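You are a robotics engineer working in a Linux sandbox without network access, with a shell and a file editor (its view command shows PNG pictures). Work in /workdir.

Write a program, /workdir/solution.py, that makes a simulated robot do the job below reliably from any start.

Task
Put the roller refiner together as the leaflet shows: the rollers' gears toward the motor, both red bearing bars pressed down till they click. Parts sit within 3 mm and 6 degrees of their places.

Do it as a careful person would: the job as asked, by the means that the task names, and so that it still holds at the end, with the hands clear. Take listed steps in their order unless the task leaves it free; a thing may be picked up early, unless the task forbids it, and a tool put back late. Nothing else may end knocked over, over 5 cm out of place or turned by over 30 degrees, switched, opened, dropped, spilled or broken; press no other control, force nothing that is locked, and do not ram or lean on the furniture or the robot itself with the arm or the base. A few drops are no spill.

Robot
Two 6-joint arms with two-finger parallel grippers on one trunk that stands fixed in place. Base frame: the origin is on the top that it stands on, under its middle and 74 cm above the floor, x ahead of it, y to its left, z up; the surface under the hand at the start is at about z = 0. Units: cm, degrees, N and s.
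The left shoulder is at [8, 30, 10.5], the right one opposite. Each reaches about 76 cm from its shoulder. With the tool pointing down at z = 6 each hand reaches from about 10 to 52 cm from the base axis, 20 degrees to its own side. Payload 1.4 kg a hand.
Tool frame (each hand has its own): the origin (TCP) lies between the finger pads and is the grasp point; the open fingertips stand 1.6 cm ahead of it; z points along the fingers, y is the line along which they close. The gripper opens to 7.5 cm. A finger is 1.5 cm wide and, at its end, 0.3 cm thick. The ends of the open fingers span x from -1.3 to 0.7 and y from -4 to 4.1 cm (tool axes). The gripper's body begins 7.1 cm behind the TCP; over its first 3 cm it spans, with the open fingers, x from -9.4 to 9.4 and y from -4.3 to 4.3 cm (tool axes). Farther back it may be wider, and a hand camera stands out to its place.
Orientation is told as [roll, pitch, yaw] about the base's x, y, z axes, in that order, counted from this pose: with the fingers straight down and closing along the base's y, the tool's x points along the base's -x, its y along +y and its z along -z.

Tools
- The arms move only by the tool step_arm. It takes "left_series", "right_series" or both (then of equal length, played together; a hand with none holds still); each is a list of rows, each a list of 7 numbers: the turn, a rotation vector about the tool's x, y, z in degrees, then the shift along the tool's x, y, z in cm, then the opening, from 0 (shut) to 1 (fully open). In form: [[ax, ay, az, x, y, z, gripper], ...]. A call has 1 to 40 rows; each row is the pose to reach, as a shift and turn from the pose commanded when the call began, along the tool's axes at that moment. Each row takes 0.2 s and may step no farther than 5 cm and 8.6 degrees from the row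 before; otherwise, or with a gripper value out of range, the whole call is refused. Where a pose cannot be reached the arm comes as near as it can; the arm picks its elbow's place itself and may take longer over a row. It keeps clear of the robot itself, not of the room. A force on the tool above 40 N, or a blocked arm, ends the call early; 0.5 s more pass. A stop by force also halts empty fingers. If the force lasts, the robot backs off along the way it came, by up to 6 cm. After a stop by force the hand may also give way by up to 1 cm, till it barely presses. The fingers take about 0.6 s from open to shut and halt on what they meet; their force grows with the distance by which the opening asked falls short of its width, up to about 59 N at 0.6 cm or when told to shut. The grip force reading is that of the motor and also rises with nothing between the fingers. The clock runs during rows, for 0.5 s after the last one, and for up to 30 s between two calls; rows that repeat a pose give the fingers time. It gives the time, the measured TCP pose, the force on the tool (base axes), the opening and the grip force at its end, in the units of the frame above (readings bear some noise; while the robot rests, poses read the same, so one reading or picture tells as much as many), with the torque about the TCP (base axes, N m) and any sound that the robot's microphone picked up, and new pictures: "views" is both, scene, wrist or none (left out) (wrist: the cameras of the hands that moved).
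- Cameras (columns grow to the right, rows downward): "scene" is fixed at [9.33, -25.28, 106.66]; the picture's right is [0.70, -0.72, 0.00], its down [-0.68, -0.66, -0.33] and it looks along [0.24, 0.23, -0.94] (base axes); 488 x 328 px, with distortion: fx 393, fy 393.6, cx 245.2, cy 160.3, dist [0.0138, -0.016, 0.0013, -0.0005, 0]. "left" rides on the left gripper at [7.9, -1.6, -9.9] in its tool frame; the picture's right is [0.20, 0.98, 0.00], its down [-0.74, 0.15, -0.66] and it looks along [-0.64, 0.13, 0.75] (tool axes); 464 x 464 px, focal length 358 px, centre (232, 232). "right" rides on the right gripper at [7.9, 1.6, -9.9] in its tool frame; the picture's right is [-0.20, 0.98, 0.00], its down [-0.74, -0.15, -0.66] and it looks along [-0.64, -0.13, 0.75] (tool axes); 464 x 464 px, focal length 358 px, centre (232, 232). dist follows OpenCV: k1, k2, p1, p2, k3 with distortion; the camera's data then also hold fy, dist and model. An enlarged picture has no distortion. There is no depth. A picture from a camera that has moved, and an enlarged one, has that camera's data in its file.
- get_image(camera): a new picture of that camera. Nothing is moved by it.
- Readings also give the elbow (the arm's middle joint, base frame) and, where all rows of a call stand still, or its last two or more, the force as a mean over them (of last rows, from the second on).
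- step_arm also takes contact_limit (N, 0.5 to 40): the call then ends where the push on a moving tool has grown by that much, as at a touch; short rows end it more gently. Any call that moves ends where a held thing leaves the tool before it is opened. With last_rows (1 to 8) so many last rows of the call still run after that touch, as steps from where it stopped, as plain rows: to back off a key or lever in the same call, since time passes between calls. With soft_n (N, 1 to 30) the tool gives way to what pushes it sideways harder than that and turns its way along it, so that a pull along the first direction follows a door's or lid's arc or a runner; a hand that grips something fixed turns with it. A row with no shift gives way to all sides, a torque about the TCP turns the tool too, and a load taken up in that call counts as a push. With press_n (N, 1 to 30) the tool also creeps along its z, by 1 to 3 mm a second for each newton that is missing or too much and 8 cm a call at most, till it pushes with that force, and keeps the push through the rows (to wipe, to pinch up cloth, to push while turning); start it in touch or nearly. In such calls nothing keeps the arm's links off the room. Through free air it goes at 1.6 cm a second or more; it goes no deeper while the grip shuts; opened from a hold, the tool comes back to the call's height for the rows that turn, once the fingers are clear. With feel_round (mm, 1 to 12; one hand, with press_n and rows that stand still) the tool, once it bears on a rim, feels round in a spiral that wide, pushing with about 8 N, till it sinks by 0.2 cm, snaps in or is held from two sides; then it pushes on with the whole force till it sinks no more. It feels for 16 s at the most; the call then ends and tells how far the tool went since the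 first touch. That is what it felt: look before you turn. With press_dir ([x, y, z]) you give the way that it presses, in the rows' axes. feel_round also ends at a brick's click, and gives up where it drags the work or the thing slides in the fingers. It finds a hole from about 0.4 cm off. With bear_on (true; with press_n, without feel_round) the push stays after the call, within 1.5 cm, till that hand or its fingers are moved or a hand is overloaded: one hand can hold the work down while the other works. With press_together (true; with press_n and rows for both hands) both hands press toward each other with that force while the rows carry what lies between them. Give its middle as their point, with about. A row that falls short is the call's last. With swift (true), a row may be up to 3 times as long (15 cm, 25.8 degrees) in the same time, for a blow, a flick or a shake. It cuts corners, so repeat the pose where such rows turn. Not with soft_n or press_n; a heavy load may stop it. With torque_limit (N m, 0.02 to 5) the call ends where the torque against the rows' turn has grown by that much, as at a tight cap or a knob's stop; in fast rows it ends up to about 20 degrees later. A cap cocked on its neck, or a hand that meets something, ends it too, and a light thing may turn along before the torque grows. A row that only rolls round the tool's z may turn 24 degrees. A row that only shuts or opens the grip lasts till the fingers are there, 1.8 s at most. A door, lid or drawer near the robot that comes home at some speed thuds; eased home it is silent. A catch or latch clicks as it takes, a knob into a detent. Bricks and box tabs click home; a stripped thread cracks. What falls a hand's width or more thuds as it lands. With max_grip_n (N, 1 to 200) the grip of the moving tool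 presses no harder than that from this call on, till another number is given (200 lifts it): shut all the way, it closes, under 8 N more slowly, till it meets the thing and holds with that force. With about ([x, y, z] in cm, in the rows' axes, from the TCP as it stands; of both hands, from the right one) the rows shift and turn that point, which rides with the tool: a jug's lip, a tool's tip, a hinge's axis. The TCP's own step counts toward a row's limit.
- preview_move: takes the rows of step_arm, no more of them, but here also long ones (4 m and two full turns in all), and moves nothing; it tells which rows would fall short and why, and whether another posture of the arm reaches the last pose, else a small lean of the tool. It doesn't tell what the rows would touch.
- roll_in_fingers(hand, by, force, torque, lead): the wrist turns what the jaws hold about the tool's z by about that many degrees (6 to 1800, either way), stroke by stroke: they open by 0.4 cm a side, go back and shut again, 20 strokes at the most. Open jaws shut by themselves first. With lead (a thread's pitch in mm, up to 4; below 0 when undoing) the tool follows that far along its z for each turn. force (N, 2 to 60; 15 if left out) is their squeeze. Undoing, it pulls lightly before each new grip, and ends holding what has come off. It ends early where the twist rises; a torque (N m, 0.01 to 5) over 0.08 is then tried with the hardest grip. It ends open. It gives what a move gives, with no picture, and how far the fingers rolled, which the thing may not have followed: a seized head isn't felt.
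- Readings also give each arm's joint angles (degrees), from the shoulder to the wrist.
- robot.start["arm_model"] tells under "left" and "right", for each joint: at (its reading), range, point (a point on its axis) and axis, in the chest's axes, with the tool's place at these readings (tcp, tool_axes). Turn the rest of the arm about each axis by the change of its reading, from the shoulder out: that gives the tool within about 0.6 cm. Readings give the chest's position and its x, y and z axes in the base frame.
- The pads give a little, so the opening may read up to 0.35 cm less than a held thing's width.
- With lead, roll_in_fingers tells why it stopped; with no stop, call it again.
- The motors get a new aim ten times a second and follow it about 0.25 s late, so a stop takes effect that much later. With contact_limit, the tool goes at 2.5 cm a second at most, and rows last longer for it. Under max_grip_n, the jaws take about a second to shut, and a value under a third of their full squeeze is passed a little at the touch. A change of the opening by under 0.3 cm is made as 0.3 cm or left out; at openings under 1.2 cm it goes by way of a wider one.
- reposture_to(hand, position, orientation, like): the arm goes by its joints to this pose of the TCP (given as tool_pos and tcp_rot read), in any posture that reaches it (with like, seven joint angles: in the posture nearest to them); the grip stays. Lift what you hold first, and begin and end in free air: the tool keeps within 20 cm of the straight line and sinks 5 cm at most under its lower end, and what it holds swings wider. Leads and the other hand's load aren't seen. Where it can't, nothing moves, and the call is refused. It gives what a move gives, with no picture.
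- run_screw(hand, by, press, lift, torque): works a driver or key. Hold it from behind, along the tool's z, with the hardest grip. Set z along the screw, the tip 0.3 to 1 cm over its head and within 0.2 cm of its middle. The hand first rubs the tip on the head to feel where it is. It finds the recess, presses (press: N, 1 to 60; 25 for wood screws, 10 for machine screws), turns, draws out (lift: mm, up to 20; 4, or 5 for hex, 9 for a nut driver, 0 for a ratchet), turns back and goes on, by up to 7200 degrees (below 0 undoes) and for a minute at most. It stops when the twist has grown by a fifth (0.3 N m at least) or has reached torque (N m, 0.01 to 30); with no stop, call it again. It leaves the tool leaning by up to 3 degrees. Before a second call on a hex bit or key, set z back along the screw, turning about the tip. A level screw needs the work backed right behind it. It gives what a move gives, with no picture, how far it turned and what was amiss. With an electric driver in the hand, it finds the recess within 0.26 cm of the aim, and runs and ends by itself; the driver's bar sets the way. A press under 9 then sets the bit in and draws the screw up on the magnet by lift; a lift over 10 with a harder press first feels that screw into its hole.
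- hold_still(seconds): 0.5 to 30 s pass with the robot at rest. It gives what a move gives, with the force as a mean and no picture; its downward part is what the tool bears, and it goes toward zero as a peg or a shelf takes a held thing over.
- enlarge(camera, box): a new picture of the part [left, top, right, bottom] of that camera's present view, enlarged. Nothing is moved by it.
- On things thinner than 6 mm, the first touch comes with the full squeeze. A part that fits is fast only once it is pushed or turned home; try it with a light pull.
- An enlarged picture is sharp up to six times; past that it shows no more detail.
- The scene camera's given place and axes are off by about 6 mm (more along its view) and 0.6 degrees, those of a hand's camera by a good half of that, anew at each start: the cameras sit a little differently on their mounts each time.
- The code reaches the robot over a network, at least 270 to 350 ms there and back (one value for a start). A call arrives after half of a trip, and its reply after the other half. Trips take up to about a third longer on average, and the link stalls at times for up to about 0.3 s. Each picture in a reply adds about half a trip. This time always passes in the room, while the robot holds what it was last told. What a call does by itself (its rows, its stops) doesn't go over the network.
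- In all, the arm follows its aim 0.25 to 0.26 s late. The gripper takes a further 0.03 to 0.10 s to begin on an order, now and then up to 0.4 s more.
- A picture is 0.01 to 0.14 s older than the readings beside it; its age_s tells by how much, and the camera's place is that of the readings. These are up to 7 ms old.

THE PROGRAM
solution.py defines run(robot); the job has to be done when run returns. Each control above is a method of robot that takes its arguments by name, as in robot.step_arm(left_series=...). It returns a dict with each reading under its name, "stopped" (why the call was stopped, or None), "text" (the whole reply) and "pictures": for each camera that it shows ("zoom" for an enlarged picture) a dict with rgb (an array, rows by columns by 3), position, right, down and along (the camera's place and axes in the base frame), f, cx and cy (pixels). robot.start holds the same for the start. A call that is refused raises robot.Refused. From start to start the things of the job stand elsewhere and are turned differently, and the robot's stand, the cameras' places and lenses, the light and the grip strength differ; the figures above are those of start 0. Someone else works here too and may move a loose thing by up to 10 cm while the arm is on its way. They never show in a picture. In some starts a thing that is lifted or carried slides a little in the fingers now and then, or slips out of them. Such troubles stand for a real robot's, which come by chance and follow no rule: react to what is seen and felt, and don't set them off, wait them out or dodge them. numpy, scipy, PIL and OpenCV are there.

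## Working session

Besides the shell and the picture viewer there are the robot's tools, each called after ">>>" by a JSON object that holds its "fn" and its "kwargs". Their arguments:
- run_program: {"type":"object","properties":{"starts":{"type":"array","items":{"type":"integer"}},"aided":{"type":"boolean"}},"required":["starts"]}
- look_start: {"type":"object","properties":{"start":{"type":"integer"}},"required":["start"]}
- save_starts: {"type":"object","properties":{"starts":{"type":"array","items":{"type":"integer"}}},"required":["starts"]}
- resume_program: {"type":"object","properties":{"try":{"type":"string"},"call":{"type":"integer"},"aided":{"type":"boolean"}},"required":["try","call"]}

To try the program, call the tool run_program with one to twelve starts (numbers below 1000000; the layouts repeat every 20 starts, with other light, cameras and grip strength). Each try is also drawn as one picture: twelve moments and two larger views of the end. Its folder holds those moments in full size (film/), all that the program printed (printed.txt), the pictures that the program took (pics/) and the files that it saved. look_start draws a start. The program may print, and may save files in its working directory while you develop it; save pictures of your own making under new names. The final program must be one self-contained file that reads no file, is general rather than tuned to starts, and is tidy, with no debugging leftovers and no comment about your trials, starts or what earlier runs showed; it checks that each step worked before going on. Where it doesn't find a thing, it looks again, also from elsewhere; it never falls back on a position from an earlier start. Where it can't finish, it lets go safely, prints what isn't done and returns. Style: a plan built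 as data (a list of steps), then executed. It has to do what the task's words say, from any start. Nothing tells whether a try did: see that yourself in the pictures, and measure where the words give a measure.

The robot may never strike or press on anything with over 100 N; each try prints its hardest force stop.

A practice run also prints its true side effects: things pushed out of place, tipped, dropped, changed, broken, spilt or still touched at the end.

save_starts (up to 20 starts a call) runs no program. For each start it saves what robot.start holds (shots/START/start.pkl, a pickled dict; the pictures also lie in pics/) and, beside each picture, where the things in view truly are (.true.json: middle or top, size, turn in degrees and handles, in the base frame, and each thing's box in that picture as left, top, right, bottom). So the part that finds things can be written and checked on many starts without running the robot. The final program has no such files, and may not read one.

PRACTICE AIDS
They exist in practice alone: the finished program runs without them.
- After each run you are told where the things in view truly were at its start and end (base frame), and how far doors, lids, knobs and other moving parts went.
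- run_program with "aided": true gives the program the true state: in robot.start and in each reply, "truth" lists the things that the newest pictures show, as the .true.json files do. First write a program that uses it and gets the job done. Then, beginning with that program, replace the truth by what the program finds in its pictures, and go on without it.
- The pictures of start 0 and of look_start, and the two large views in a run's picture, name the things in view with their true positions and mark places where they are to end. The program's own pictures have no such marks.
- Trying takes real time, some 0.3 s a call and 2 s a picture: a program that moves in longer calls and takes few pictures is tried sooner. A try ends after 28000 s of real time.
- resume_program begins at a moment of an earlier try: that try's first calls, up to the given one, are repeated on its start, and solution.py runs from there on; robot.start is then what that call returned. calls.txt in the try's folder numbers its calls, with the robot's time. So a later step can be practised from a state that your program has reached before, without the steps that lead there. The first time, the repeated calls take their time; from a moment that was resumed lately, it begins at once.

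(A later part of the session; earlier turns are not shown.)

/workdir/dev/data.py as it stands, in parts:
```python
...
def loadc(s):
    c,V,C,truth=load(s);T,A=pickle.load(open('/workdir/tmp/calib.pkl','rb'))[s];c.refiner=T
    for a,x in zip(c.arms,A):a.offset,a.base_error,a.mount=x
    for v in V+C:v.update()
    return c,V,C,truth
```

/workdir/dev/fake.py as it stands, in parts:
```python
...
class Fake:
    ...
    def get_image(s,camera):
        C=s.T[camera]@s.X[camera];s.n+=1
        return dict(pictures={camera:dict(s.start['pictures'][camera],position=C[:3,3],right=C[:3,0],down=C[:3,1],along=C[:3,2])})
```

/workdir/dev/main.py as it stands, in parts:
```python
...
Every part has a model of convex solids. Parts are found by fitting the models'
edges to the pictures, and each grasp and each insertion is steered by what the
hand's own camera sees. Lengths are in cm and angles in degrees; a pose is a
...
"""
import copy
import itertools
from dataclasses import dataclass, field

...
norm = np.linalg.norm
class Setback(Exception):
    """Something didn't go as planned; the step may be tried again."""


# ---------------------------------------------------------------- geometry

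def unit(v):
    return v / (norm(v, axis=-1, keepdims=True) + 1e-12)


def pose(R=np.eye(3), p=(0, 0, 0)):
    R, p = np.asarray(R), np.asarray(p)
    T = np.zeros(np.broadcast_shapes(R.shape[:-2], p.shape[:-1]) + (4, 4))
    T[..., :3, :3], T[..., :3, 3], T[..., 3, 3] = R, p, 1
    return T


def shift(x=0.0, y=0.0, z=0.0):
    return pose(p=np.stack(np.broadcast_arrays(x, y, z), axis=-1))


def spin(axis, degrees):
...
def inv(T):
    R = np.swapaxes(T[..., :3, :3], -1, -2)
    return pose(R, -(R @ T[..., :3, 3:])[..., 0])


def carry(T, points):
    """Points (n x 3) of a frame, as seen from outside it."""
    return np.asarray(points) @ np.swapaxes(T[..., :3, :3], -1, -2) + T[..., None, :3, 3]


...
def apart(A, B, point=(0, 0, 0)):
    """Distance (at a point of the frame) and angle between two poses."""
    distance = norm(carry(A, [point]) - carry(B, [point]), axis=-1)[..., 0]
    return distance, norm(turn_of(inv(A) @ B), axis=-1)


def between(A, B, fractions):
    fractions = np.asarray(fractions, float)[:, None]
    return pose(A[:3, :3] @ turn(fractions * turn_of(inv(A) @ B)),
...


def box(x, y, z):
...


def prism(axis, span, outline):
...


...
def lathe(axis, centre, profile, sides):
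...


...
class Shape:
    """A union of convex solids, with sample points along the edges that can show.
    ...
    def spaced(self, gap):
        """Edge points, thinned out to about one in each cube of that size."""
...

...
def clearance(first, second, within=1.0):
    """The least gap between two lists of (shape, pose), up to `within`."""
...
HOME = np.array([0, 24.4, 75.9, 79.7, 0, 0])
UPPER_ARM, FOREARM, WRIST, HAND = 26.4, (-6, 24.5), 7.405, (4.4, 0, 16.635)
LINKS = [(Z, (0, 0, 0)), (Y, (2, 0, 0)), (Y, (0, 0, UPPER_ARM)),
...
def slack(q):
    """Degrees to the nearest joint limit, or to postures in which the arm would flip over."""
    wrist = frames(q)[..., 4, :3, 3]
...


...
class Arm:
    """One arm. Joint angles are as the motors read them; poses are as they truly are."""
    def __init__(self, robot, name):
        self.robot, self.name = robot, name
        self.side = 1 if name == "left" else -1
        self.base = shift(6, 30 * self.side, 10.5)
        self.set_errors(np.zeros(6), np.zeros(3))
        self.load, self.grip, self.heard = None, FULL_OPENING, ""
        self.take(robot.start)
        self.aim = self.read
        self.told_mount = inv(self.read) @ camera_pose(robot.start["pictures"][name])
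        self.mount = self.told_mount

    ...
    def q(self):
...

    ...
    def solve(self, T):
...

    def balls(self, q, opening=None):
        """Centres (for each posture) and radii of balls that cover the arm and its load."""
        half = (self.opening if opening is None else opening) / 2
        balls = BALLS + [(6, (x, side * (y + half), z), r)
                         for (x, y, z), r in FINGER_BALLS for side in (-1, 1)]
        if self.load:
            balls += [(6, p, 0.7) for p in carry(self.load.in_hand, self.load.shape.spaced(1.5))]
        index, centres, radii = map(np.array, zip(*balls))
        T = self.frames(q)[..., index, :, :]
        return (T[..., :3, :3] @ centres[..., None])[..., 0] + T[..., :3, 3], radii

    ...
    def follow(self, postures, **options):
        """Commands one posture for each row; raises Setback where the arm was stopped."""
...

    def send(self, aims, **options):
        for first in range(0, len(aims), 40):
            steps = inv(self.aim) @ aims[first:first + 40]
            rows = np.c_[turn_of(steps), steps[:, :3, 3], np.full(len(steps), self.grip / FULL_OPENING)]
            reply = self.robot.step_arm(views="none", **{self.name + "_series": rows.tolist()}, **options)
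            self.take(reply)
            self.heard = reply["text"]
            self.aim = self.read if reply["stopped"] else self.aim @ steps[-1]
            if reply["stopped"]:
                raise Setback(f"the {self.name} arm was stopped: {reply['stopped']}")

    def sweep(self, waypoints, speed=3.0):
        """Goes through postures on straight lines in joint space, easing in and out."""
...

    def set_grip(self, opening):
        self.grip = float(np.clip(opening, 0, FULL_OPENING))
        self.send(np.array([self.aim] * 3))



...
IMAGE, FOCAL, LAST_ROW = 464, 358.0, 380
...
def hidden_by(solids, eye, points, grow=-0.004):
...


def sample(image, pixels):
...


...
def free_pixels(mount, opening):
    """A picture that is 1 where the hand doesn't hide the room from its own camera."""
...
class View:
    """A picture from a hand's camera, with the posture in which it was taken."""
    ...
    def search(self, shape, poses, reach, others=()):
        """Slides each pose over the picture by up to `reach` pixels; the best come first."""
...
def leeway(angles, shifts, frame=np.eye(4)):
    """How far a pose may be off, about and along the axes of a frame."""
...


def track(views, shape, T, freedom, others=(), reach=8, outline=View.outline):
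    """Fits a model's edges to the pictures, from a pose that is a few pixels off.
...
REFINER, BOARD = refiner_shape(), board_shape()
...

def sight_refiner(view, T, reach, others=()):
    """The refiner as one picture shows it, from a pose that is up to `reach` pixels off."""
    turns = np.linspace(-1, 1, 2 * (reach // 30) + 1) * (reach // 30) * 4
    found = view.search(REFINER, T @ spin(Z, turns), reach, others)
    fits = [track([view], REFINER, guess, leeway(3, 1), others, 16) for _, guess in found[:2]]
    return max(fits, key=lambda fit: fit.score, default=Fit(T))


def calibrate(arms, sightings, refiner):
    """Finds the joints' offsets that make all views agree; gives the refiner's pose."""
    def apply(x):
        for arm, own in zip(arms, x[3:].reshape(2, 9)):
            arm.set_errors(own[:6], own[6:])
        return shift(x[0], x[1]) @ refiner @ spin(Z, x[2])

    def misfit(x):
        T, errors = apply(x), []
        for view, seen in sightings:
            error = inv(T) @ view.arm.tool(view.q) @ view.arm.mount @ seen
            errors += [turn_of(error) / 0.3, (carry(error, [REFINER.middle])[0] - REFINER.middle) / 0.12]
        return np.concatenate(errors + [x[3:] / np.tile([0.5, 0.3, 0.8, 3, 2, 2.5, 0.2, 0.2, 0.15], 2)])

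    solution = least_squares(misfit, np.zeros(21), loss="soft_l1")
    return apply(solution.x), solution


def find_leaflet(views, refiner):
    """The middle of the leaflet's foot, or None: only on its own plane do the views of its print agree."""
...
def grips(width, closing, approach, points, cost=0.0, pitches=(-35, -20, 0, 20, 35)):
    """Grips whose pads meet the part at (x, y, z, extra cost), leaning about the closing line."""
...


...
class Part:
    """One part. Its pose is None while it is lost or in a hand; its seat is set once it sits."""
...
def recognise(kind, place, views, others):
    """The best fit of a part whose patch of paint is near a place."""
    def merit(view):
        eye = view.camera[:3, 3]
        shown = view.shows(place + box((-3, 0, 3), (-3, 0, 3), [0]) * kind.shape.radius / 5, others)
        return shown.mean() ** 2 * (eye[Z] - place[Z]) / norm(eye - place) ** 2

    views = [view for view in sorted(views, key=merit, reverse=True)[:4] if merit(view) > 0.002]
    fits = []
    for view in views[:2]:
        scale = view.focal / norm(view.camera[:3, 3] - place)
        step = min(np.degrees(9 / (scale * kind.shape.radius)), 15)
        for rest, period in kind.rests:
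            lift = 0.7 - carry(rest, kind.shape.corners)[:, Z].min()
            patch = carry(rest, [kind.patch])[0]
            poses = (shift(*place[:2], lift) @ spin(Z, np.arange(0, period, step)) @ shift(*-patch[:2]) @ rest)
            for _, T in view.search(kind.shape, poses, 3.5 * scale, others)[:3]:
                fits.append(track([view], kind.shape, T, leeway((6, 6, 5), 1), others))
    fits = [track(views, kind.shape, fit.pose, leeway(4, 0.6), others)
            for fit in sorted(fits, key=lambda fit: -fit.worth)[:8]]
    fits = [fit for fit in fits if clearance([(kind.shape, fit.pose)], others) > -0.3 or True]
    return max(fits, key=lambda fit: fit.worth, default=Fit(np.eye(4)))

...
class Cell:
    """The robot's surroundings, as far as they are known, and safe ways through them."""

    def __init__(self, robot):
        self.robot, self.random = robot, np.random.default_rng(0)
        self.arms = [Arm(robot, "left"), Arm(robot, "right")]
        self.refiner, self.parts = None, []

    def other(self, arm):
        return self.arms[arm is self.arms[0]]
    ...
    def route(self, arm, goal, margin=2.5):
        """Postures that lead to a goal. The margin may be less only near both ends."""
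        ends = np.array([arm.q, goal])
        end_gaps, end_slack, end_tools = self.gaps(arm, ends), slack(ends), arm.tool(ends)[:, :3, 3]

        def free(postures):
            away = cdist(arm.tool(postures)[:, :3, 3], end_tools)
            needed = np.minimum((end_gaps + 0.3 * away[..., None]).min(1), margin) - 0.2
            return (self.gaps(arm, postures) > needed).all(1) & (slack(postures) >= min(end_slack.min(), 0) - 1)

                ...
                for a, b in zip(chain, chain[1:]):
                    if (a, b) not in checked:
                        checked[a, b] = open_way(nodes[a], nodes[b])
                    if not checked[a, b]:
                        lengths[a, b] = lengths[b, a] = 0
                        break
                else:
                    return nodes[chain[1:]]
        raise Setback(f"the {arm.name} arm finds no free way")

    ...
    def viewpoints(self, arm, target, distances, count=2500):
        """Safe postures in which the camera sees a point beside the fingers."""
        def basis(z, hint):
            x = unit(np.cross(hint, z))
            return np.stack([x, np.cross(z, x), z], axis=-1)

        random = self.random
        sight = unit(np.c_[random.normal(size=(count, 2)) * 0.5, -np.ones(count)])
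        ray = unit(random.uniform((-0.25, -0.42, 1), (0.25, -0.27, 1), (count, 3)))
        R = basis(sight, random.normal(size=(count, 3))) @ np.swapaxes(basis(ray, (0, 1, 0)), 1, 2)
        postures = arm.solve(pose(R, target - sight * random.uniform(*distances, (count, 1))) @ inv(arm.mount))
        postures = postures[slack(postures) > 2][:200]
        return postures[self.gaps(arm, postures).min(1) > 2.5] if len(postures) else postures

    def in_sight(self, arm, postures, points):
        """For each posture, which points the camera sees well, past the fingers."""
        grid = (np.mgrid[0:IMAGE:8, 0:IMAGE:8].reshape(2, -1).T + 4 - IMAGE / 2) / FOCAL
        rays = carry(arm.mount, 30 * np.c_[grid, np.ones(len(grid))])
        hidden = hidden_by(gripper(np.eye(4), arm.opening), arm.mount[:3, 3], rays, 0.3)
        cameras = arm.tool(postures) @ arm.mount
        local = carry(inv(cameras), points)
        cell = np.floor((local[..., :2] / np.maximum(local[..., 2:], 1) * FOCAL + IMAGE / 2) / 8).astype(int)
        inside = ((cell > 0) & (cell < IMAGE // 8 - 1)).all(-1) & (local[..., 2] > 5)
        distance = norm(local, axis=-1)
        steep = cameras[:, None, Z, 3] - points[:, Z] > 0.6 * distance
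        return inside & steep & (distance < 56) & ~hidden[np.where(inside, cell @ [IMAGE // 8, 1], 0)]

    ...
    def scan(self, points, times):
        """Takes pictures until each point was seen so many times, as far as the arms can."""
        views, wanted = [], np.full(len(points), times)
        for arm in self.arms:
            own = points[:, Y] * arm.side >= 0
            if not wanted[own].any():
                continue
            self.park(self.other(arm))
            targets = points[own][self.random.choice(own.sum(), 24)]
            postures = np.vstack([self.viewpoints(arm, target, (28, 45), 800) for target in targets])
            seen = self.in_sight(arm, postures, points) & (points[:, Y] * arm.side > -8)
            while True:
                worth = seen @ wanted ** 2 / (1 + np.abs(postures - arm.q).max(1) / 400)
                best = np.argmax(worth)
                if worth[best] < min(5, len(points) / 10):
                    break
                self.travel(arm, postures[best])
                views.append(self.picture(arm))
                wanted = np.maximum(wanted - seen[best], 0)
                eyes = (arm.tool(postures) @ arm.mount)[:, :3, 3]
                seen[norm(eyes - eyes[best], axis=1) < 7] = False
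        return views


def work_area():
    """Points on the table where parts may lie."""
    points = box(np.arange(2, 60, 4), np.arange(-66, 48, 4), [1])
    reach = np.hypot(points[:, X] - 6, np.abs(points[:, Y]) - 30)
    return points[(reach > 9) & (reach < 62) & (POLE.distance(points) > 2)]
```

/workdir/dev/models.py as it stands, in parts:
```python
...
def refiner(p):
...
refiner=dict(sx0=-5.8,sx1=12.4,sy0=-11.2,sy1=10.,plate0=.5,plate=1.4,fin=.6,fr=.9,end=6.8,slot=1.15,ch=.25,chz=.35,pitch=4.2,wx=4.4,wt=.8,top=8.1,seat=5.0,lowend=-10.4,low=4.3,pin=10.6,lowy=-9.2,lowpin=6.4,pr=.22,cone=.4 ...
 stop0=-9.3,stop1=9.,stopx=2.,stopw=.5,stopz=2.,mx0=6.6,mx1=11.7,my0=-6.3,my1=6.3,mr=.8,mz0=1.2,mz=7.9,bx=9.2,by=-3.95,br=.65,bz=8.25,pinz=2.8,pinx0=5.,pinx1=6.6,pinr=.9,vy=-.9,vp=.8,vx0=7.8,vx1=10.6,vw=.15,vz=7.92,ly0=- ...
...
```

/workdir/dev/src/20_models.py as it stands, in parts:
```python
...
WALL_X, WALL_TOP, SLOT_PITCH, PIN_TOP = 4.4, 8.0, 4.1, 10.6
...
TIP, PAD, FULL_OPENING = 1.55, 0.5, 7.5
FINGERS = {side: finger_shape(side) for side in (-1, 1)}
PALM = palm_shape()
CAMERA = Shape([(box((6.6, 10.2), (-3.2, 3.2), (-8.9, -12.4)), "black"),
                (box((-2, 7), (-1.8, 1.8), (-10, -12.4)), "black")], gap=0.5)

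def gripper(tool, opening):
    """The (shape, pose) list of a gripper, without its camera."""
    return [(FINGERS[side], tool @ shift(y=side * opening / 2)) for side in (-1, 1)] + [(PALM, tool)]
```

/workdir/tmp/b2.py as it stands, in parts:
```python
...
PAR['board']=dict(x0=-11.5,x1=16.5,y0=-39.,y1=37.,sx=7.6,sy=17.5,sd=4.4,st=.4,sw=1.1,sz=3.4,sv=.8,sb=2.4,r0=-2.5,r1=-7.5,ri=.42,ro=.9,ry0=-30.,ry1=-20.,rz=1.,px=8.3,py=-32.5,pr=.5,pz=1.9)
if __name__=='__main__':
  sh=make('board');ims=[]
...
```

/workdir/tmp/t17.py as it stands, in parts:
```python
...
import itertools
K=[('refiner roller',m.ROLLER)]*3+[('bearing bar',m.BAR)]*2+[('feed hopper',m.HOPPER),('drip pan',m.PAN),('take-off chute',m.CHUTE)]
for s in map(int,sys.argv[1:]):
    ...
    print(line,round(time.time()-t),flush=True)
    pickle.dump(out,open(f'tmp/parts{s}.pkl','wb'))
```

```bash
cd /workdir; python3 - <<'E'
p='dev/src/30_arm.py';s=open(p).read()
s=s.replace('''        self.load, self.grip, self.heard = None, FULL_OPENING, ""
''','''        self.load, self.hold, self.jaws, self.heard = None, None, FULL_OPENING, ""
        self.lag = np.array([-FRICTION, FRICTION])
''')
s=s.replace('''UPPER_ARM, FOREARM''','''FRICTION = np.array([0.25, 0.33, 0.42, 0.35, 0.35, 0.28])
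UPPER_ARM, FOREARM''',1)
s=s.replace('''            balls += [(6, p, 0.7) for p in carry(self.load.in_hand, self.load.shape.spaced(1.5))]''',
'''            balls += [(6, p, 0.7) for p in carry(inv(self.hold.tool), self.load.kind.shape.spaced(1.5))]''')
s=s.replace("self.grip / FULL_OPENING","self.jaws / FULL_OPENING")
s=s[:s.index("    def set_grip")]+'''    def approach(self, T, step=0.6):
        """Goes straight to a pose, leading each joint by as much as it last lagged that way."""
        distance, angle = apart(self.tool(), T)
        count = int(max(distance, angle / 3) / step) + 1
        path = self.solve(between(self.tool(), T, np.linspace(0, 1, count + 1)))
        if slack(path).min() < -2:
            raise Setback(f"the {self.name} arm doesn't reach there")
        ways, each = np.int32(np.diff(path, axis=0) > 0), np.arange(6)
        commands = path[1:] + self.lag[ways, each]
        self.follow(np.vstack([commands, commands[-1:]]))
        self.lag[ways[-1], each] = np.clip(commands[-1] - self.q, -1.2, 1.2)

    def settle(self, T, tolerance=0.05, step=0.6):
        """Brings the tool to a pose in free air."""
        for _ in range(5):
            distance, angle = apart(self.tool(), T)
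            if distance < tolerance and angle < 5 * tolerance:
                return
            self.approach(T, step)
        if apart(self.tool(), T)[0] > 0.4 + tolerance:
            raise Setback(f"the {self.name} arm falls short")

    def set_jaws(self, opening):
        self.jaws = float(np.clip(opening, 0, FULL_OPENING))
        self.send(np.array([self.aim] * 3))

    def solids(self):
        """The (shape, pose) list of the hand and its load."""
        load = [(self.load.kind.shape, self.tool() @ inv(self.hold.tool))] if self.load else []
        return hand(self.tool(), self.opening) + load
'''
open(p,'w').write(s)

p='dev/src/20_models.py';s=open(p).read()
s=s[:s.index("def gripper(")]+'''def hand(tool, opening):
    """The (shape, pose) list of a hand; the fingers come first."""
    return ([(FINGERS[side], tool @ shift(y=side * opening / 2)) for side in (-1, 1)]
            + [(PALM, tool), (CAMERA, tool)])
'''
open(p,'w').write(s)
p='dev/src/40_vision.py';s=open(p).read()
s=s.replace("gripper(","hand(").lstrip('\n')
s='\n\n'+s+'''

def sight(view, shape, guesses, reach, freedom, others=()):
    """A shape as one picture shows it, from guesses that are up to `reach` pixels off."""
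    found = [T for _, T in view.search(shape, guesses, reach, others)[:2]]
    return max((track([view], shape, T, freedom, others, 16) for T in [guesses[0]] + found),
               key=lambda fit: fit.worth)
'''
open(p,'w').write(s)
p='dev/src/50_calibration.py';s=open(p).read()
a=s.index('def sight_refiner');b=s.index('def calibrate(')
s=s[:a]+'''def sight_refiner(view, T, reach, others=()):
    turns = np.array([0, -4, 4, -8, 8][:1 + 2 * (reach // 30)])
    return sight(view, REFINER, T @ spin(Z, turns), reach, leeway(3, 1), others)


'''+s[b:]
open(p,'w').write(s)
p='dev/src/55_parts.py';s=open(p).read()
s=s.replace("    fits = [fit for fit in fits if clearance([(kind.shape, fit.pose)], others) > -0.3 or True]\n","")
open(p,'w').write(s)
E
cat > dev/src/60_cell.py <<'E'


# ---------------------------------------------------------------- the cell

TABLE = Shape([(box((-15, 80), (-100, 70), (-20, 0)), "table")], gap=20)
POLE = Shape([(lathe(Z, (0, 0), [(0, 4.5), (7, 4.5)], 12), "black"),
              (lathe(Z, (0, 0), [(7, 3), (90, 3)], 8), "black")], gap=1)
MOUNTS = Shape([(solid, "black") for y in (-30, 30) for solid in (
    lathe(Z, (6, y), [(0, 5), (14, 5)], 12), box((2.2, 9.8), (y - 10.2, y + 10.2), (0, 0.6)))], gap=1)
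# The room that the leaflet takes up behind its foot, where its place is known and where it isn't.
LEAFLET, BACKDROP = (Shape([(prism(Y, (-y, y), [(-1.2, -1), (13.6, 28), (40, 28), (40, -1)]), "paper")], gap=2)
                     for y in (25, 40))
ENVELOPE = Shape([(box((-5.2, 5.2), (-7, 7), (0, PIN_TOP)), "cream"),
                  (box((-6, 12.2), (-11.3, 10), (0, 8.3)), "cream")], gap=2)
LOOSE_TOP = 6.3
PARKED = np.array([35, -25, 95, 70, 0, 0.0])
LINK_BALLS = 12


class Cell:
    """The robot's surroundings, as far as they are known, and safe ways through them."""

    def __init__(self, robot):
        self.robot, self.random = robot, np.random.default_rng(0)
        self.arms = [Arm(robot, "left"), Arm(robot, "right")]
        self.refiner, self.leaflet = None, (BACKDROP, shift(x=45))
        self.parts, self.shunned = [], collections.Counter()

    def other(self, arm):
        return self.arms[arm is self.arms[0]]

    def lying(self, without=None):
        return [(part.kind.shape, part.pose) for part in self.parts
                if part is not without and part.pose is not None]

    def scenery(self, without=None):
        """What may hide a part from a camera."""
        return ([(REFINER, self.refiner), (BOARD, shift(z=-0.3) @ self.refiner),
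                 (POLE, np.eye(4)), (MOUNTS, np.eye(4))] + self.lying(without))

    def obstacles(self, without=None):
        """What a hand must not touch. The supports lie a little low, as the fingertips may graze them."""
        return self.scenery(without) + [(TABLE, shift(z=-0.3)), self.leaflet]

    def zones(self):
        """What an arm keeps out of when it travels."""
        if self.refiner is None:
            return [(TABLE, shift(z=12.5)), self.leaflet]
        tall = [(shape, T) for shape, T in self.lying() if carry(T, shape.corners)[:, Z].max() > LOOSE_TOP]
        return [(TABLE, shift(z=LOOSE_TOP)), self.leaflet, (ENVELOPE, self.refiner)] + tall

    def gaps(self, arm, postures, only_links=False):
        """For each posture, the gap from the arm to each thing that it must not touch, itself included."""
        centres, radii = arm.balls(postures)
        last = LINK_BALLS if only_links else len(radii)
        spans = norm(centres[:, LINK_BALLS:, None] - centres[:, None, :4], axis=-1) - radii[:4]
        columns = [spans.min(2) - radii[LINK_BALLS:], (MOUNTS.distance(centres, 8) - radii)[:, 4:last]]
        columns += [(shape.distance(carry(inv(T), centres), 8) - radii)[:, 2:last]
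                    for shape, T in self.zones() + [(TABLE, np.eye(4)), (POLE, np.eye(4))]]
        return np.stack([column.min(1) for column in columns], axis=1)

    def route(self, arm, goal, margin=2.5):
        """Postures that lead to a goal. The margin may be less only near both ends."""
        others, other_radii = self.other(arm).balls(self.other(arm).q)

        def gaps(postures):
            centres, radii = arm.balls(postures)
            spans = (cdist(centres.reshape(-1, 3), others) - other_radii).min(1)
            return np.c_[self.gaps(arm, postures), (spans.reshape(centres.shape[:2]) - radii).min(1)]

        def free(postures):
            away = cdist(arm.tool(postures)[:, :3, 3], end_tools)
            needed = np.minimum((end_gaps + 0.3 * away[..., None]).min(1), margin) - 0.2
            return (gaps(postures) > needed).all(1) & (slack(postures) >= min(slack(ends).min(), 0) - 1)

        def open_way(a, b):
            return free(np.linspace(a, b, int(np.abs(a - b).max() / 1.5) + 2)).all()

        ends = np.array([arm.q, goal])
        end_gaps, end_tools = gaps(ends), arm.tool(ends)[:, :3, 3]
        if open_way(*ends):
            return ends[1:]
        for count in (150, 600, 1200):
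            mix = self.random.choice([0, 0, 0.3, 0.5, 0.7, 1, 1], (count, 1))
            scatter = self.random.normal(size=(count, 6)) * self.random.choice([3, 6, 12, 30], (count, 1))
            nodes = ends[0] + mix * (ends[1] - ends[0]) + scatter + [0, -5, 0, 0, 0, 0]
            nodes = np.vstack([ends, nodes[free(nodes)]])
            lengths = cdist(nodes, nodes, w=[1, 1, 1, 0.5, 0.5, 0.2]) ** 1.2 + 15
            checked = {}
            while len(checked) < count:
                before = dijkstra(lengths, indices=1, return_predecessors=True)[1]
                if before[0] < 0:
                    break
                chain = [0]
                while chain[-1] != 1:
                    chain.append(before[chain[-1]])
                for a, b in zip(chain, chain[1:]):
                    if (a, b) not in checked:
                        checked[a, b] = open_way(nodes[a], nodes[b])
                    if not checked[a, b]:
                        lengths[a, b] = lengths[b, a] = 0
                        break
                else:
                    return nodes[chain[1:]]
        raise NoWay(f"the {arm.name} arm finds no free way")

    def travel(self, arm, goal):
        arm.sweep(self.route(arm, goal))

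    def park(self, arm):
        goal = PARKED * [arm.side, 1, 1, 1, 1, 1]
        if np.abs(arm.q - goal).max() > 3:
            self.travel(arm, goal)

    def viewpoints(self, arm, target, distances, count):
        """Safe postures in which the camera sees a point beside the fingers."""
        def basis(z, hint):
            x = unit(np.cross(hint, z))
            return np.stack([x, np.cross(z, x), z], axis=-1)

        random = self.random
        line = unit(np.c_[random.normal(size=(count, 2)) * 0.5, -np.ones(count)])
        ray = unit(random.uniform((-0.25, -0.42, 1), (0.25, -0.27, 1), (count, 3)))
        R = basis(line, random.normal(size=(count, 3))) @ np.swapaxes(basis(ray, (0, 1, 0)), 1, 2)
        postures = arm.solve(pose(R, target - line * random.uniform(*distances, (count, 1))) @ inv(arm.mount))
        postures = postures[slack(postures) > 2][:200]
        return postures[self.gaps(arm, postures).min(1) > 3] if len(postures) else postures

    def in_sight(self, arm, postures, points):
        """For each posture, which points the camera sees well, past the fingers."""
        cameras = arm.tool(postures) @ arm.mount
        local = carry(inv(cameras), points)
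        pixels = local[..., :2] / np.maximum(local[..., 2:], 1) * FOCAL + IMAGE / 2
        free = sample(cv2.erode(free_pixels(arm.mount, arm.opening), np.ones((13, 13)), borderValue=0), pixels)
        distance = norm(local, axis=-1)
        steep = cameras[:, None, Z, 3] - points[:, Z] > 0.6 * distance
        seen = (free > 0.5) & (local[..., 2] > 5) & steep & (distance < 56)
        walls = [(POLE, np.eye(4)), (MOUNTS, np.eye(4))]
        walls += [] if self.refiner is None else [(ENVELOPE, self.refiner)]
        for row, camera in zip(seen, cameras):
            row[row] = ~hidden_by(walls, camera[:3, 3], points[row])
        return seen

    def picture(self, arm):
        return View(arm, self.robot.get_image(camera=arm.name)["pictures"][arm.name])

    def picture_from(self, arm, posture):
        """A list of the one view from there; it is empty where the arm finds no way."""
        try:
            self.travel(arm, posture)
        except NoWay:
            return []
        return [self.picture(arm)]

    def look_at(self, arm, target, distances, count):
        """Views of a point from postures that differ as much as they can."""
        self.park(self.other(arm))
        postures = self.viewpoints(arm, target, distances, 6000)
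        if not len(postures):
            return []
        chosen, views = [postures[cdist(postures, [arm.q]).argmin()]], []
        while len(chosen) < count:
            chosen.append(postures[cdist(postures, chosen).min(1).argmax()])
        while chosen:
            views += self.picture_from(arm, chosen.pop(cdist(chosen, [arm.q]).argmin()))
        return views

    def scan(self, points, times):
        """Takes pictures until each point was seen so many times, as far as the arms can."""
        views, wanted = [], np.full(len(points), times)
        for arm in sorted(self.arms, key=lambda arm: -arm.side * points[:, Y].mean()):
            own = (points[:, Y] * arm.side >= 0) & (wanted > 0)
            if own.sum() <= len(points) / 10:
                continue
            self.park(self.other(arm))
            targets = points[own][self.random.choice(own.sum(), 24)]
            postures = np.vstack([self.viewpoints(arm, target, (28, 45), 800) for target in targets])
            if not len(postures):
                continue
            seen = self.in_sight(arm, postures, points) & (points[:, Y] * arm.side > -8)
            eyes = (arm.tool(postures) @ arm.mount)[:, :3, 3]
            while True:
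                worth = seen @ wanted ** 2 / (1 + np.abs(postures - arm.q).max(1) / 400)
                best = np.argmax(worth)
                if worth[best] < min(5, len(points) / 10):
                    break
                for view in self.picture_from(arm, postures[best]):
                    views.append(view)
                    wanted = np.maximum(wanted - seen[best], 0)
                seen[norm(eyes - eyes[best], axis=1) < 7] = False
        return views


def work_area():
    """Points on the table where parts may lie."""
    points = box(np.arange(2, 60, 4), np.arange(-66, 48, 4), [1])
    reach = np.hypot(points[:, X] - 6, np.abs(points[:, Y]) - 30)
    return points[(reach > 9) & (reach < 62) & (POLE.distance(points) > 2)]
E
cat > dev/src/70_planner.py <<'E'


# ---------------------------------------------------------- choosing grips

PICK_LIFT, CLEAR_HEIGHT, MEETING_BACK = 6.5, 13.5, 6.0


def back_off(tool):
    """The tool's pose when it has backed out along its own axis, clear of what lies about."""
    distance = (CLEAR_HEIGHT - tool[..., Z, 3]) / np.maximum(-tool[..., Z, Z], 0.5)
    return tool @ shift(z=-np.clip(distance, 2.5, 7.5))


def openings(grip):
    return np.unique(np.clip(grip.width + np.array([0.8, 1.4, 2.4]), 1.3, FULL_OPENING))[::-1]


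def cost_of_room(degrees):
    return np.where(degrees > 1.5, (np.maximum(12 - degrees, 0) / 7) ** 2, np.inf)


def cost_of_gap(gap):
    return (max(0.8 - gap, 0) / 0.3) ** 2 if gap > 0.05 else np.inf


@dataclass
class Stance:
    """How a hand stands at a site: which of the part's alike poses it takes, and how wide it opens."""
    cost: float = np.inf
    pose: np.ndarray = None
    opening: float = 0.0


class Site:
    """A pose of a part, at which a hand is to take it up or set it down, straight up or down."""

    def __init__(self, cell, part, T, lift):
        self.cell, self.shape, self.lift = cell, part.kind.shape, lift
        self.poses, self.obstacles = T @ part.kind.alike, cell.obstacles(part)
        self.stance = functools.cache(self.stance)

    def postures(self, arm, tools):
        return arm.solve(np.array([tools, back_off(tools), shift(z=self.lift) @ tools]))

    def strain(self, arm, grip):
        """What the arm's limits and the hand's lean cost, for each of the alike poses."""
        tools = self.poses @ grip.tool
        lean = np.degrees(np.arccos(np.clip(-tools[:, Z, Z], -1, 1)))
        return cost_of_room(slack(self.postures(arm, tools)).min(0)) + (lean / 50) ** 2

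    def stance(self, arm, grip):
        best, strain = Stance(), self.strain(arm, grip)
        for k in np.argsort(strain):
            if strain[k] >= best.cost:
                break
            tool = self.poses[k] @ grip.tool
            gap = clearance(hand(tool, grip.width), self.obstacles, 0.8)
            if strain[k] + cost_of_gap(gap) >= best.cost:
                continue
            for height in (1.5, self.lift / 2, self.lift):
                gap = clearance(hand(shift(z=height) @ tool, grip.width), self.obstacles, gap)
            gap = min(gap, self.cell.gaps(arm, self.postures(arm, tool), only_links=True).min() / 2)
            way_in = between(tool, back_off(tool), [0, 0.15, 0.5, 1])
            for opening in openings(grip):
                if strain[k] + cost_of_gap(gap) >= best.cost:
                    break
                hands = [solid for T in way_in for solid in hand(T, opening)]
                least = clearance(hands, self.obstacles + [(self.shape, self.poses[k])], gap)
                if strain[k] + cost_of_gap(least) < best.cost:
                    best = Stance(strain[k] + cost_of_gap(least), self.poses[k], opening)
        return best

    def options(self, arm, kind):
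        """The grips that work here, as (cost, grip), the best first."""
        costs = [(grip.cost + self.cell.shunned[arm, grip] + self.stance(arm, grip).cost, grip)
                 for grip in kind.grips]
        return sorted((entry for entry in costs if entry[0] < np.inf), key=lambda entry: entry[0])


def seat_site(cell, part, seat):
    """The site of a seat; the part comes down from a height at which it clears the pins."""
    lift = PIN_TOP + 1.2 - carry(seat, part.kind.shape.corners)[:, Z].min()
    return Site(cell, part, shift(z=0.2) @ cell.refiner @ seat, lift)


@dataclass
class Meeting:
    """Where the giving arm holds a part out, and how the other takes it."""
    cost: float = np.inf
    posture: np.ndarray = None
    grip: Grip = None
    tool: np.ndarray = None


@functools.cache
def meeting_postures(cell, arm):
    """Postures in which an arm can hold a part out in front of the trunk, and what they cost."""
    count = 40000
    tools = pose(Rotation.random(count, cell.random).as_matrix(),
                 cell.random.uniform((15, -16, 14), (32, 16, 26), (count, 3)))
    postures = arm.solve(np.array([tools, tools @ shift(z=-MEETING_BACK)]))
    room = slack(postures).min(0)
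    keep = np.flatnonzero(room > 5)
    keep = keep[np.minimum(*(cell.gaps(arm, q[keep]).min(1) for q in postures)) > 3]
    return postures[0, keep], cost_of_room(room[keep]) + tools[keep, Z, 3] / 20


def plan_meeting(cell, giver, hold, kind, options):
    """The best hand-over from a hold to one of the other arm's (cost, grip) options."""
    taker, best = cell.other(giver), Meeting()
    postures, posture_costs = meeting_postures(cell, giver)
    held_out = giver.tool(postures) @ inv(hold.tool)
    backs = shift(z=-np.array([0, 1.5, 3.5, MEETING_BACK]))
    for (cost, grip), alike in itertools.product(options, kind.alike):
        if cost + 1.5 >= best.cost:
            break
        tool = alike @ grip.tool
        taking = [solid for T in tool @ backs for solid in hand(T, openings(grip)[0])]
        leaving = [solid for T in hold.tool @ backs for solid in hand(T, openings(hold)[0])]
        gap = clearance(hand(tool, grip.width), leaving, 2)
        cost += cost_of_gap(clearance(hand(hold.tool, hold.width), taking, gap) / 2.5) if gap > 0.3 else np.inf
        if cost + 1 >= best.cost:
            continue
        reached = taker.solve(held_out @ tool @ backs[[0, -1], None])
        costs = cost + posture_costs + cost_of_room(slack(reached).min(0))
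        for k in np.argsort(costs)[:40]:
            if costs[k] >= best.cost:
                break
            (a, a_radii), (b, b_radii) = giver.balls(postures[k]), taker.balls(reached[0, k])
            spans = cdist(a, b) - a_radii[:, None] - b_radii
            if min(spans[:LINK_BALLS].min(), spans[:, :LINK_BALLS].min(), cell.gaps(taker, reached[:, k]).min()) > 3:
                best = Meeting(costs[k], postures[k], grip, tool)
    return best


def onward_options(cell, arm, kind, site):
    """The grips from which an arm can pass a part on to the other arm, for that one to seat it."""
    options = site.options(cell.other(arm), kind)
    costs = [(grip.cost + plan_meeting(cell, arm, grip, kind, options[:6]).cost, grip) for grip in kind.grips]
    return sorted((entry for entry in costs if entry[0] < np.inf), key=lambda entry: entry[0])


def plan_pick(cell, part, site):
    """The arm, grip and stance with which to pick a part up for a seat's site."""
    kind, lying = part.kind, Site(cell, part, part.pose, PICK_LIFT)
    pairs = [(grip.cost + cell.shunned[arm, grip], arm, grip) for arm in cell.arms for grip in kind.grips]
    best, choice = np.inf, None
    bounds = [cost + lying.strain(arm, grip).min() + site.strain(arm, grip).min() for cost, arm, grip in pairs]
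    for k in np.argsort(bounds):
        cost, arm, grip = pairs[k]
        if bounds[k] < best and cost + site.stance(arm, grip).cost < best:
            cost += site.stance(arm, grip).cost + lying.stance(arm, grip).cost
            if cost < best:
                best, choice = cost, (arm, grip)
    if best > HAND_OVER_COST + 3:
        picks = [(cost + HAND_OVER_COST, arm, grip) for arm in cell.arms for cost, grip in lying.options(arm, kind)]
        for cost, arm, grip in sorted(picks, key=lambda entry: entry[0]):
            if cost + 2 < best:
                cost += plan_meeting(cell, arm, grip, kind, site.options(cell.other(arm), kind)).cost
                if cost < best:
                    best, choice = cost, (arm, grip)
    if choice is None:
        raise Setback(f"there is no way to grip the {kind.name}")
    return (*choice, lying.stance(*choice), best)


HAND_OVER_COST = 8
E
python3 - <<'E'
p='/workdir/dev/src/10_geometry.py';s=open(p).read()
s=s.replace("import copy\nimport itertools\nfrom dataclasses import dataclass, field","import collections\nimport copy\nimport functools\nimport itertools\nfrom dataclasses import dataclass")
s=s.replace('''may be tried again."""
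''','''may be tried again."""


class NoWay(Setback):
    """An arm finds no free way to a posture."""
''')
open(p,'w').write(s)
E
cat > tmp/t18.py <<'E'
from data import *
KN={'refiner roller':m.ROLLER,'bearing bar':m.BAR,'feed hopper':m.HOPPER,'drip pan':m.PAN,'take-off chute':m.CHUTE}
from main import shift,spin,X,Y,Z
SEATS=[(m.PAN,shift(z=1.3)@spin(Z,90))]+[(m.ROLLER,shift(y=y,z=5.6)) for y in(-4.1,0,4.1)]+[(m.BAR,shift(x=x,z=8)@spin(Z,90)) for x in(4.4,-4.4)]+[(m.HOPPER,shift(y=2.05,z=7.75)@spin(Z,90)),(m.CHUTE,shift(y=-9.2,z=4.6)@spin(Z,-90))]
def desc(kind,g):
    p=m.carry(g.tool,[(0,0,m.TIP-m.PAD)])[0];return f'g{kind.grips.index(g)} w{g.width} at{p.round(1)} z{g.tool[:3,2].round(1)}'
def setup(s):
    c,V,C,truth=loadc(s);F=m.find_leaflet(V+C,c.refiner);c.leaflet=(m.LEAFLET,F)
    c.parts=[m.Part(KN[n],T) for n,T in pickle.load(open(f'tmp/parts{s}.pkl','rb'))]
    return c
if __name__=='__main__':
  for s in map(int,sys.argv[1:]):
    c=setup(s);print('start',s)
    for kind,seat in SEATS:
        part=[p for p in c.parts if p.kind is kind and p.seat is None][0];t=time.time()
        site=m.seat_site(c,part,seat)
        try:
            arm,g,st,cost=m.plan_pick(c,part,site);se=site.stance(arm,g)
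            lean=lambda T:round(np.degrees(np.arccos(-T[2,2])))
            line=f'  {kind.name:6} {arm.name[0]} {cost:.1f} {desc(kind,g)} pick {st.cost:.1f} o{st.opening:.1f} l{lean(st.pose@g.tool)}'
            if se.cost<np.inf:line+=f' seat {se.cost:.1f} o{se.opening:.1f} l{lean(se.pose@g.tool)}'
            else:
                me=m.plan_meeting(c,arm,g,kind,site.options(c.other(arm),kind));line+=f' MEET {me.cost:.1f} {desc(kind,me.grip)} at {arm.tool(me.posture)[:3,3].round()}'
            print(line,f'{time.time()-t:.1f}s',flush=True)
        except m.Setback as e:print('  ',kind.name,'FAIL',e,f'{time.time()-t:.1f}s')
        part.seat=seat;part.pose=c.refiner@seat
E
./py tmp/t18.py 0 1 > tmp/o1.txt 2>&1 & sleep 1; ./py tmp/t18.py 14 15 > tmp/o2.txt 2>&1; wait; cat tmp/o1.txt tmp/o2.txt
```

```text
start 0
  pan    l 5.9 g1 w0.1 at[8.4 0.  1.2] z[ 0.  -0.3 -0.9] pick 1.4 o2.5 l22 seat 4.5 o2.5 l20 0.4s
  roller l 0.3 g1 w4 at[0.4 0.  0. ] z[ 0.3  0.  -0.9] pick 0.2 o6.4 l19 seat 0.2 o6.4 l21 0.1s
  roller l 3.9 g11 w4 at[-0.6  0.   0. ] z[ 0.3  0.  -0.9] pick 0.1 o6.4 l19 seat 3.2 o6.4 l48 1.2s
  roller l 1.8 g1 w4 at[0.4 0.  0. ] z[ 0.3  0.  -0.9] pick 0.1 o6.4 l19 seat 1.6 o5.4 l62 1.9s
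  bar    r 13.4 g62 w1.1 at[ 5.8 -0.2  0.6] z[0. 1. 0.] pick 0.6 o2.5 l0 MEET 4.1 g0 w1.2 at[0.  0.  0.6] z[ 0.6  0.  -0.8] at [21. -8. 16.] 1.7s
  bar    r 12.2 g62 w1.1 at[ 5.8 -0.2  0.6] z[0. 1. 0.] pick 0.6 o3.5 l2 MEET 2.9 g1 w1.2 at[0.  0.  0.6] z[ 0.3  0.  -0.9] at [18. -7. 14.] 2.2s
  hopper r 1.0 g5 w5.4 at[0.  0.  3.4] z[ 0.   0.6 -0.8] pick 0.5 o7.5 l35 seat 0.5 o7.5 l35 0.2s
  chute  r 3.1 g106 w0.2 at[2.3 3.6 0.6] z[-0.6  0.  -0.8] pick 1.8 o1.6 l15 seat 1.0 o2.6 l35 0.9s
start 1
  pan    r 7.9 g1 w0.1 at[8.4 0.  1.2] z[ 0.  -0.3 -0.9] pick 3.4 o2.5 l12 seat 4.5 o2.5 l20 0.5s
  roller l 2.0 g11 w4 at[-0.6  0.   0. ] z[ 0.3  0.  -0.9] pick 0.2 o6.4 l21 seat 1.4 o6.4 l30 1.2s
  roller l 3.9 g11 w4 at[-0.6  0.   0. ] z[ 0.3  0.  -0.9] pick 0.2 o6.4 l20 seat 3.2 o6.4 l48 1.3s
  roller l 1.8 g12 w4 at[-0.6  0.   0. ] z[ 0.  0. -1.] pick 0.1 o6.4 l14 seat 1.2 o6.4 l53 2.0s
  bar    r 15.7 g62 w1.1 at[ 5.8 -0.2  0.6] z[0. 1. 0.] pick 1.6 o2.5 l4 MEET 5.4 g0 w1.2 at[0.  0.  0.6] z[ 0.6  0.  -0.8] at [18. -7. 14.] 1.9s
  bar    r 2.4 g1 w1.2 at[0.  0.  0.6] z[ 0.3  0.  -0.9] pick 0.3 o3.6 l21 seat 2.1 o3.6 l20 0.7s
  hopper r 16.5 g107 w7 at[-1.7  0.   3.2] z[1. 0. 0.] pick 3.6 o7.5 l26 MEET 2.8 g72 w0.3 at[2.6 0.  3.5] z[ 0.  -0.6 -0.8] at [28. 12. 16.] 2.2s
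  chute  r 3.4 g45 w0.2 at[ 2.3 -3.6  0.6] z[ 0.  0. -1.] pick 0.9 o2.6 l18 seat 2.2 o2.6 l0 0.3s
start 14
  pan    r 5.8 g6 w0.1 at[8.4 0.  1.2] z[ 0.   0.3 -0.9] pick 1.3 o2.5 l19 seat 4.5 o2.5 l20 0.5s
  roller r 0.3 g1 w4 at[0.4 0.  0. ] z[ 0.3  0.  -0.9] pick 0.2 o6.4 l20 seat 0.2 o6.4 l20 0.1s
  roller l 3.9 g11 w4 at[-0.6  0.   0. ] z[ 0.3  0.  -0.9] pick 0.2 o6.4 l19 seat 3.2 o6.4 l48 1.5s
  roller l 1.8 g1 w4 at[0.4 0.  0. ] z[ 0.3  0.  -0.9] pick 0.2 o6.4 l19 seat 1.6 o5.4 l62 2.3s
   bar FAIL there is no way to grip the bar 1.1s
  bar    r 2.3 g1 w1.2 at[0.  0.  0.6] z[ 0.3  0.  -0.9] pick 0.1 o3.6 l19 seat 2.1 o3.6 l20 0.9s
  hopper r 0.3 g1 w5.4 at[0.  0.  3.4] z[ 0.  -0.3 -0.9] pick 0.2 o7.5 l20 seat 0.2 o7.5 l20 0.2s
  chute  r 4.9 g73 w0.2 at[1.6 3.6 1.3] z[ 0.  0. -1.] pick 2.4 o2.6 l19 seat 2.5 o2.6 l0 0.4s
start 15
  pan    r 6.2 g6 w0.1 at[8.4 0.  1.2] z[ 0.   0.3 -0.9] pick 1.6 o2.5 l20 seat 4.5 o2.5 l20 0.6s
  roller l 0.3 g1 w4 at[0.4 0.  0. ] z[ 0.3  0.  -0.9] pick 0.2 o6.4 l20 seat 0.2 o6.4 l21 0.2s
  roller l 3.9 g11 w4 at[-0.6  0.   0. ] z[ 0.3  0.  -0.9] pick 0.1 o6.4 l19 seat 3.2 o6.4 l48 1.5s
  roller l 1.7 g12 w4 at[-0.6  0.   0. ] z[ 0.  0. -1.] pick 0.0 o6.4 l1 seat 1.2 o6.4 l53 2.0s
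  bar    r 13.2 g62 w1.1 at[ 5.8 -0.2  0.6] z[0. 1. 0.] pick 1.4 o3.5 l1 MEET 3.0 g1 w1.2 at[0.  0.  0.6] z[ 0.3  0.  -0.9] at [26. -5. 19.] 1.5s
  bar    r 12.3 g62 w1.1 at[ 5.8 -0.2  0.6] z[0. 1. 0.] pick 0.6 o3.5 l1 MEET 3.0 g1 w1.2 at[0.  0.  0.6] z[ 0.3  0.  -0.9] at [26. -5. 19.] 1.2s
  hopper r 0.3 g6 w5.4 at[0.  0.  3.4] z[ 0.   0.3 -0.9] pick 0.2 o7.5 l19 seat 0.2 o7.5 l20 0.2s
  chute  r 2.3 g107 w0.2 at[2.3 3.6 0.6] z[-0.3  0.  -0.9] pick 1.1 o2.6 l18 seat 0.9 o2.6 l20 0.9s
```

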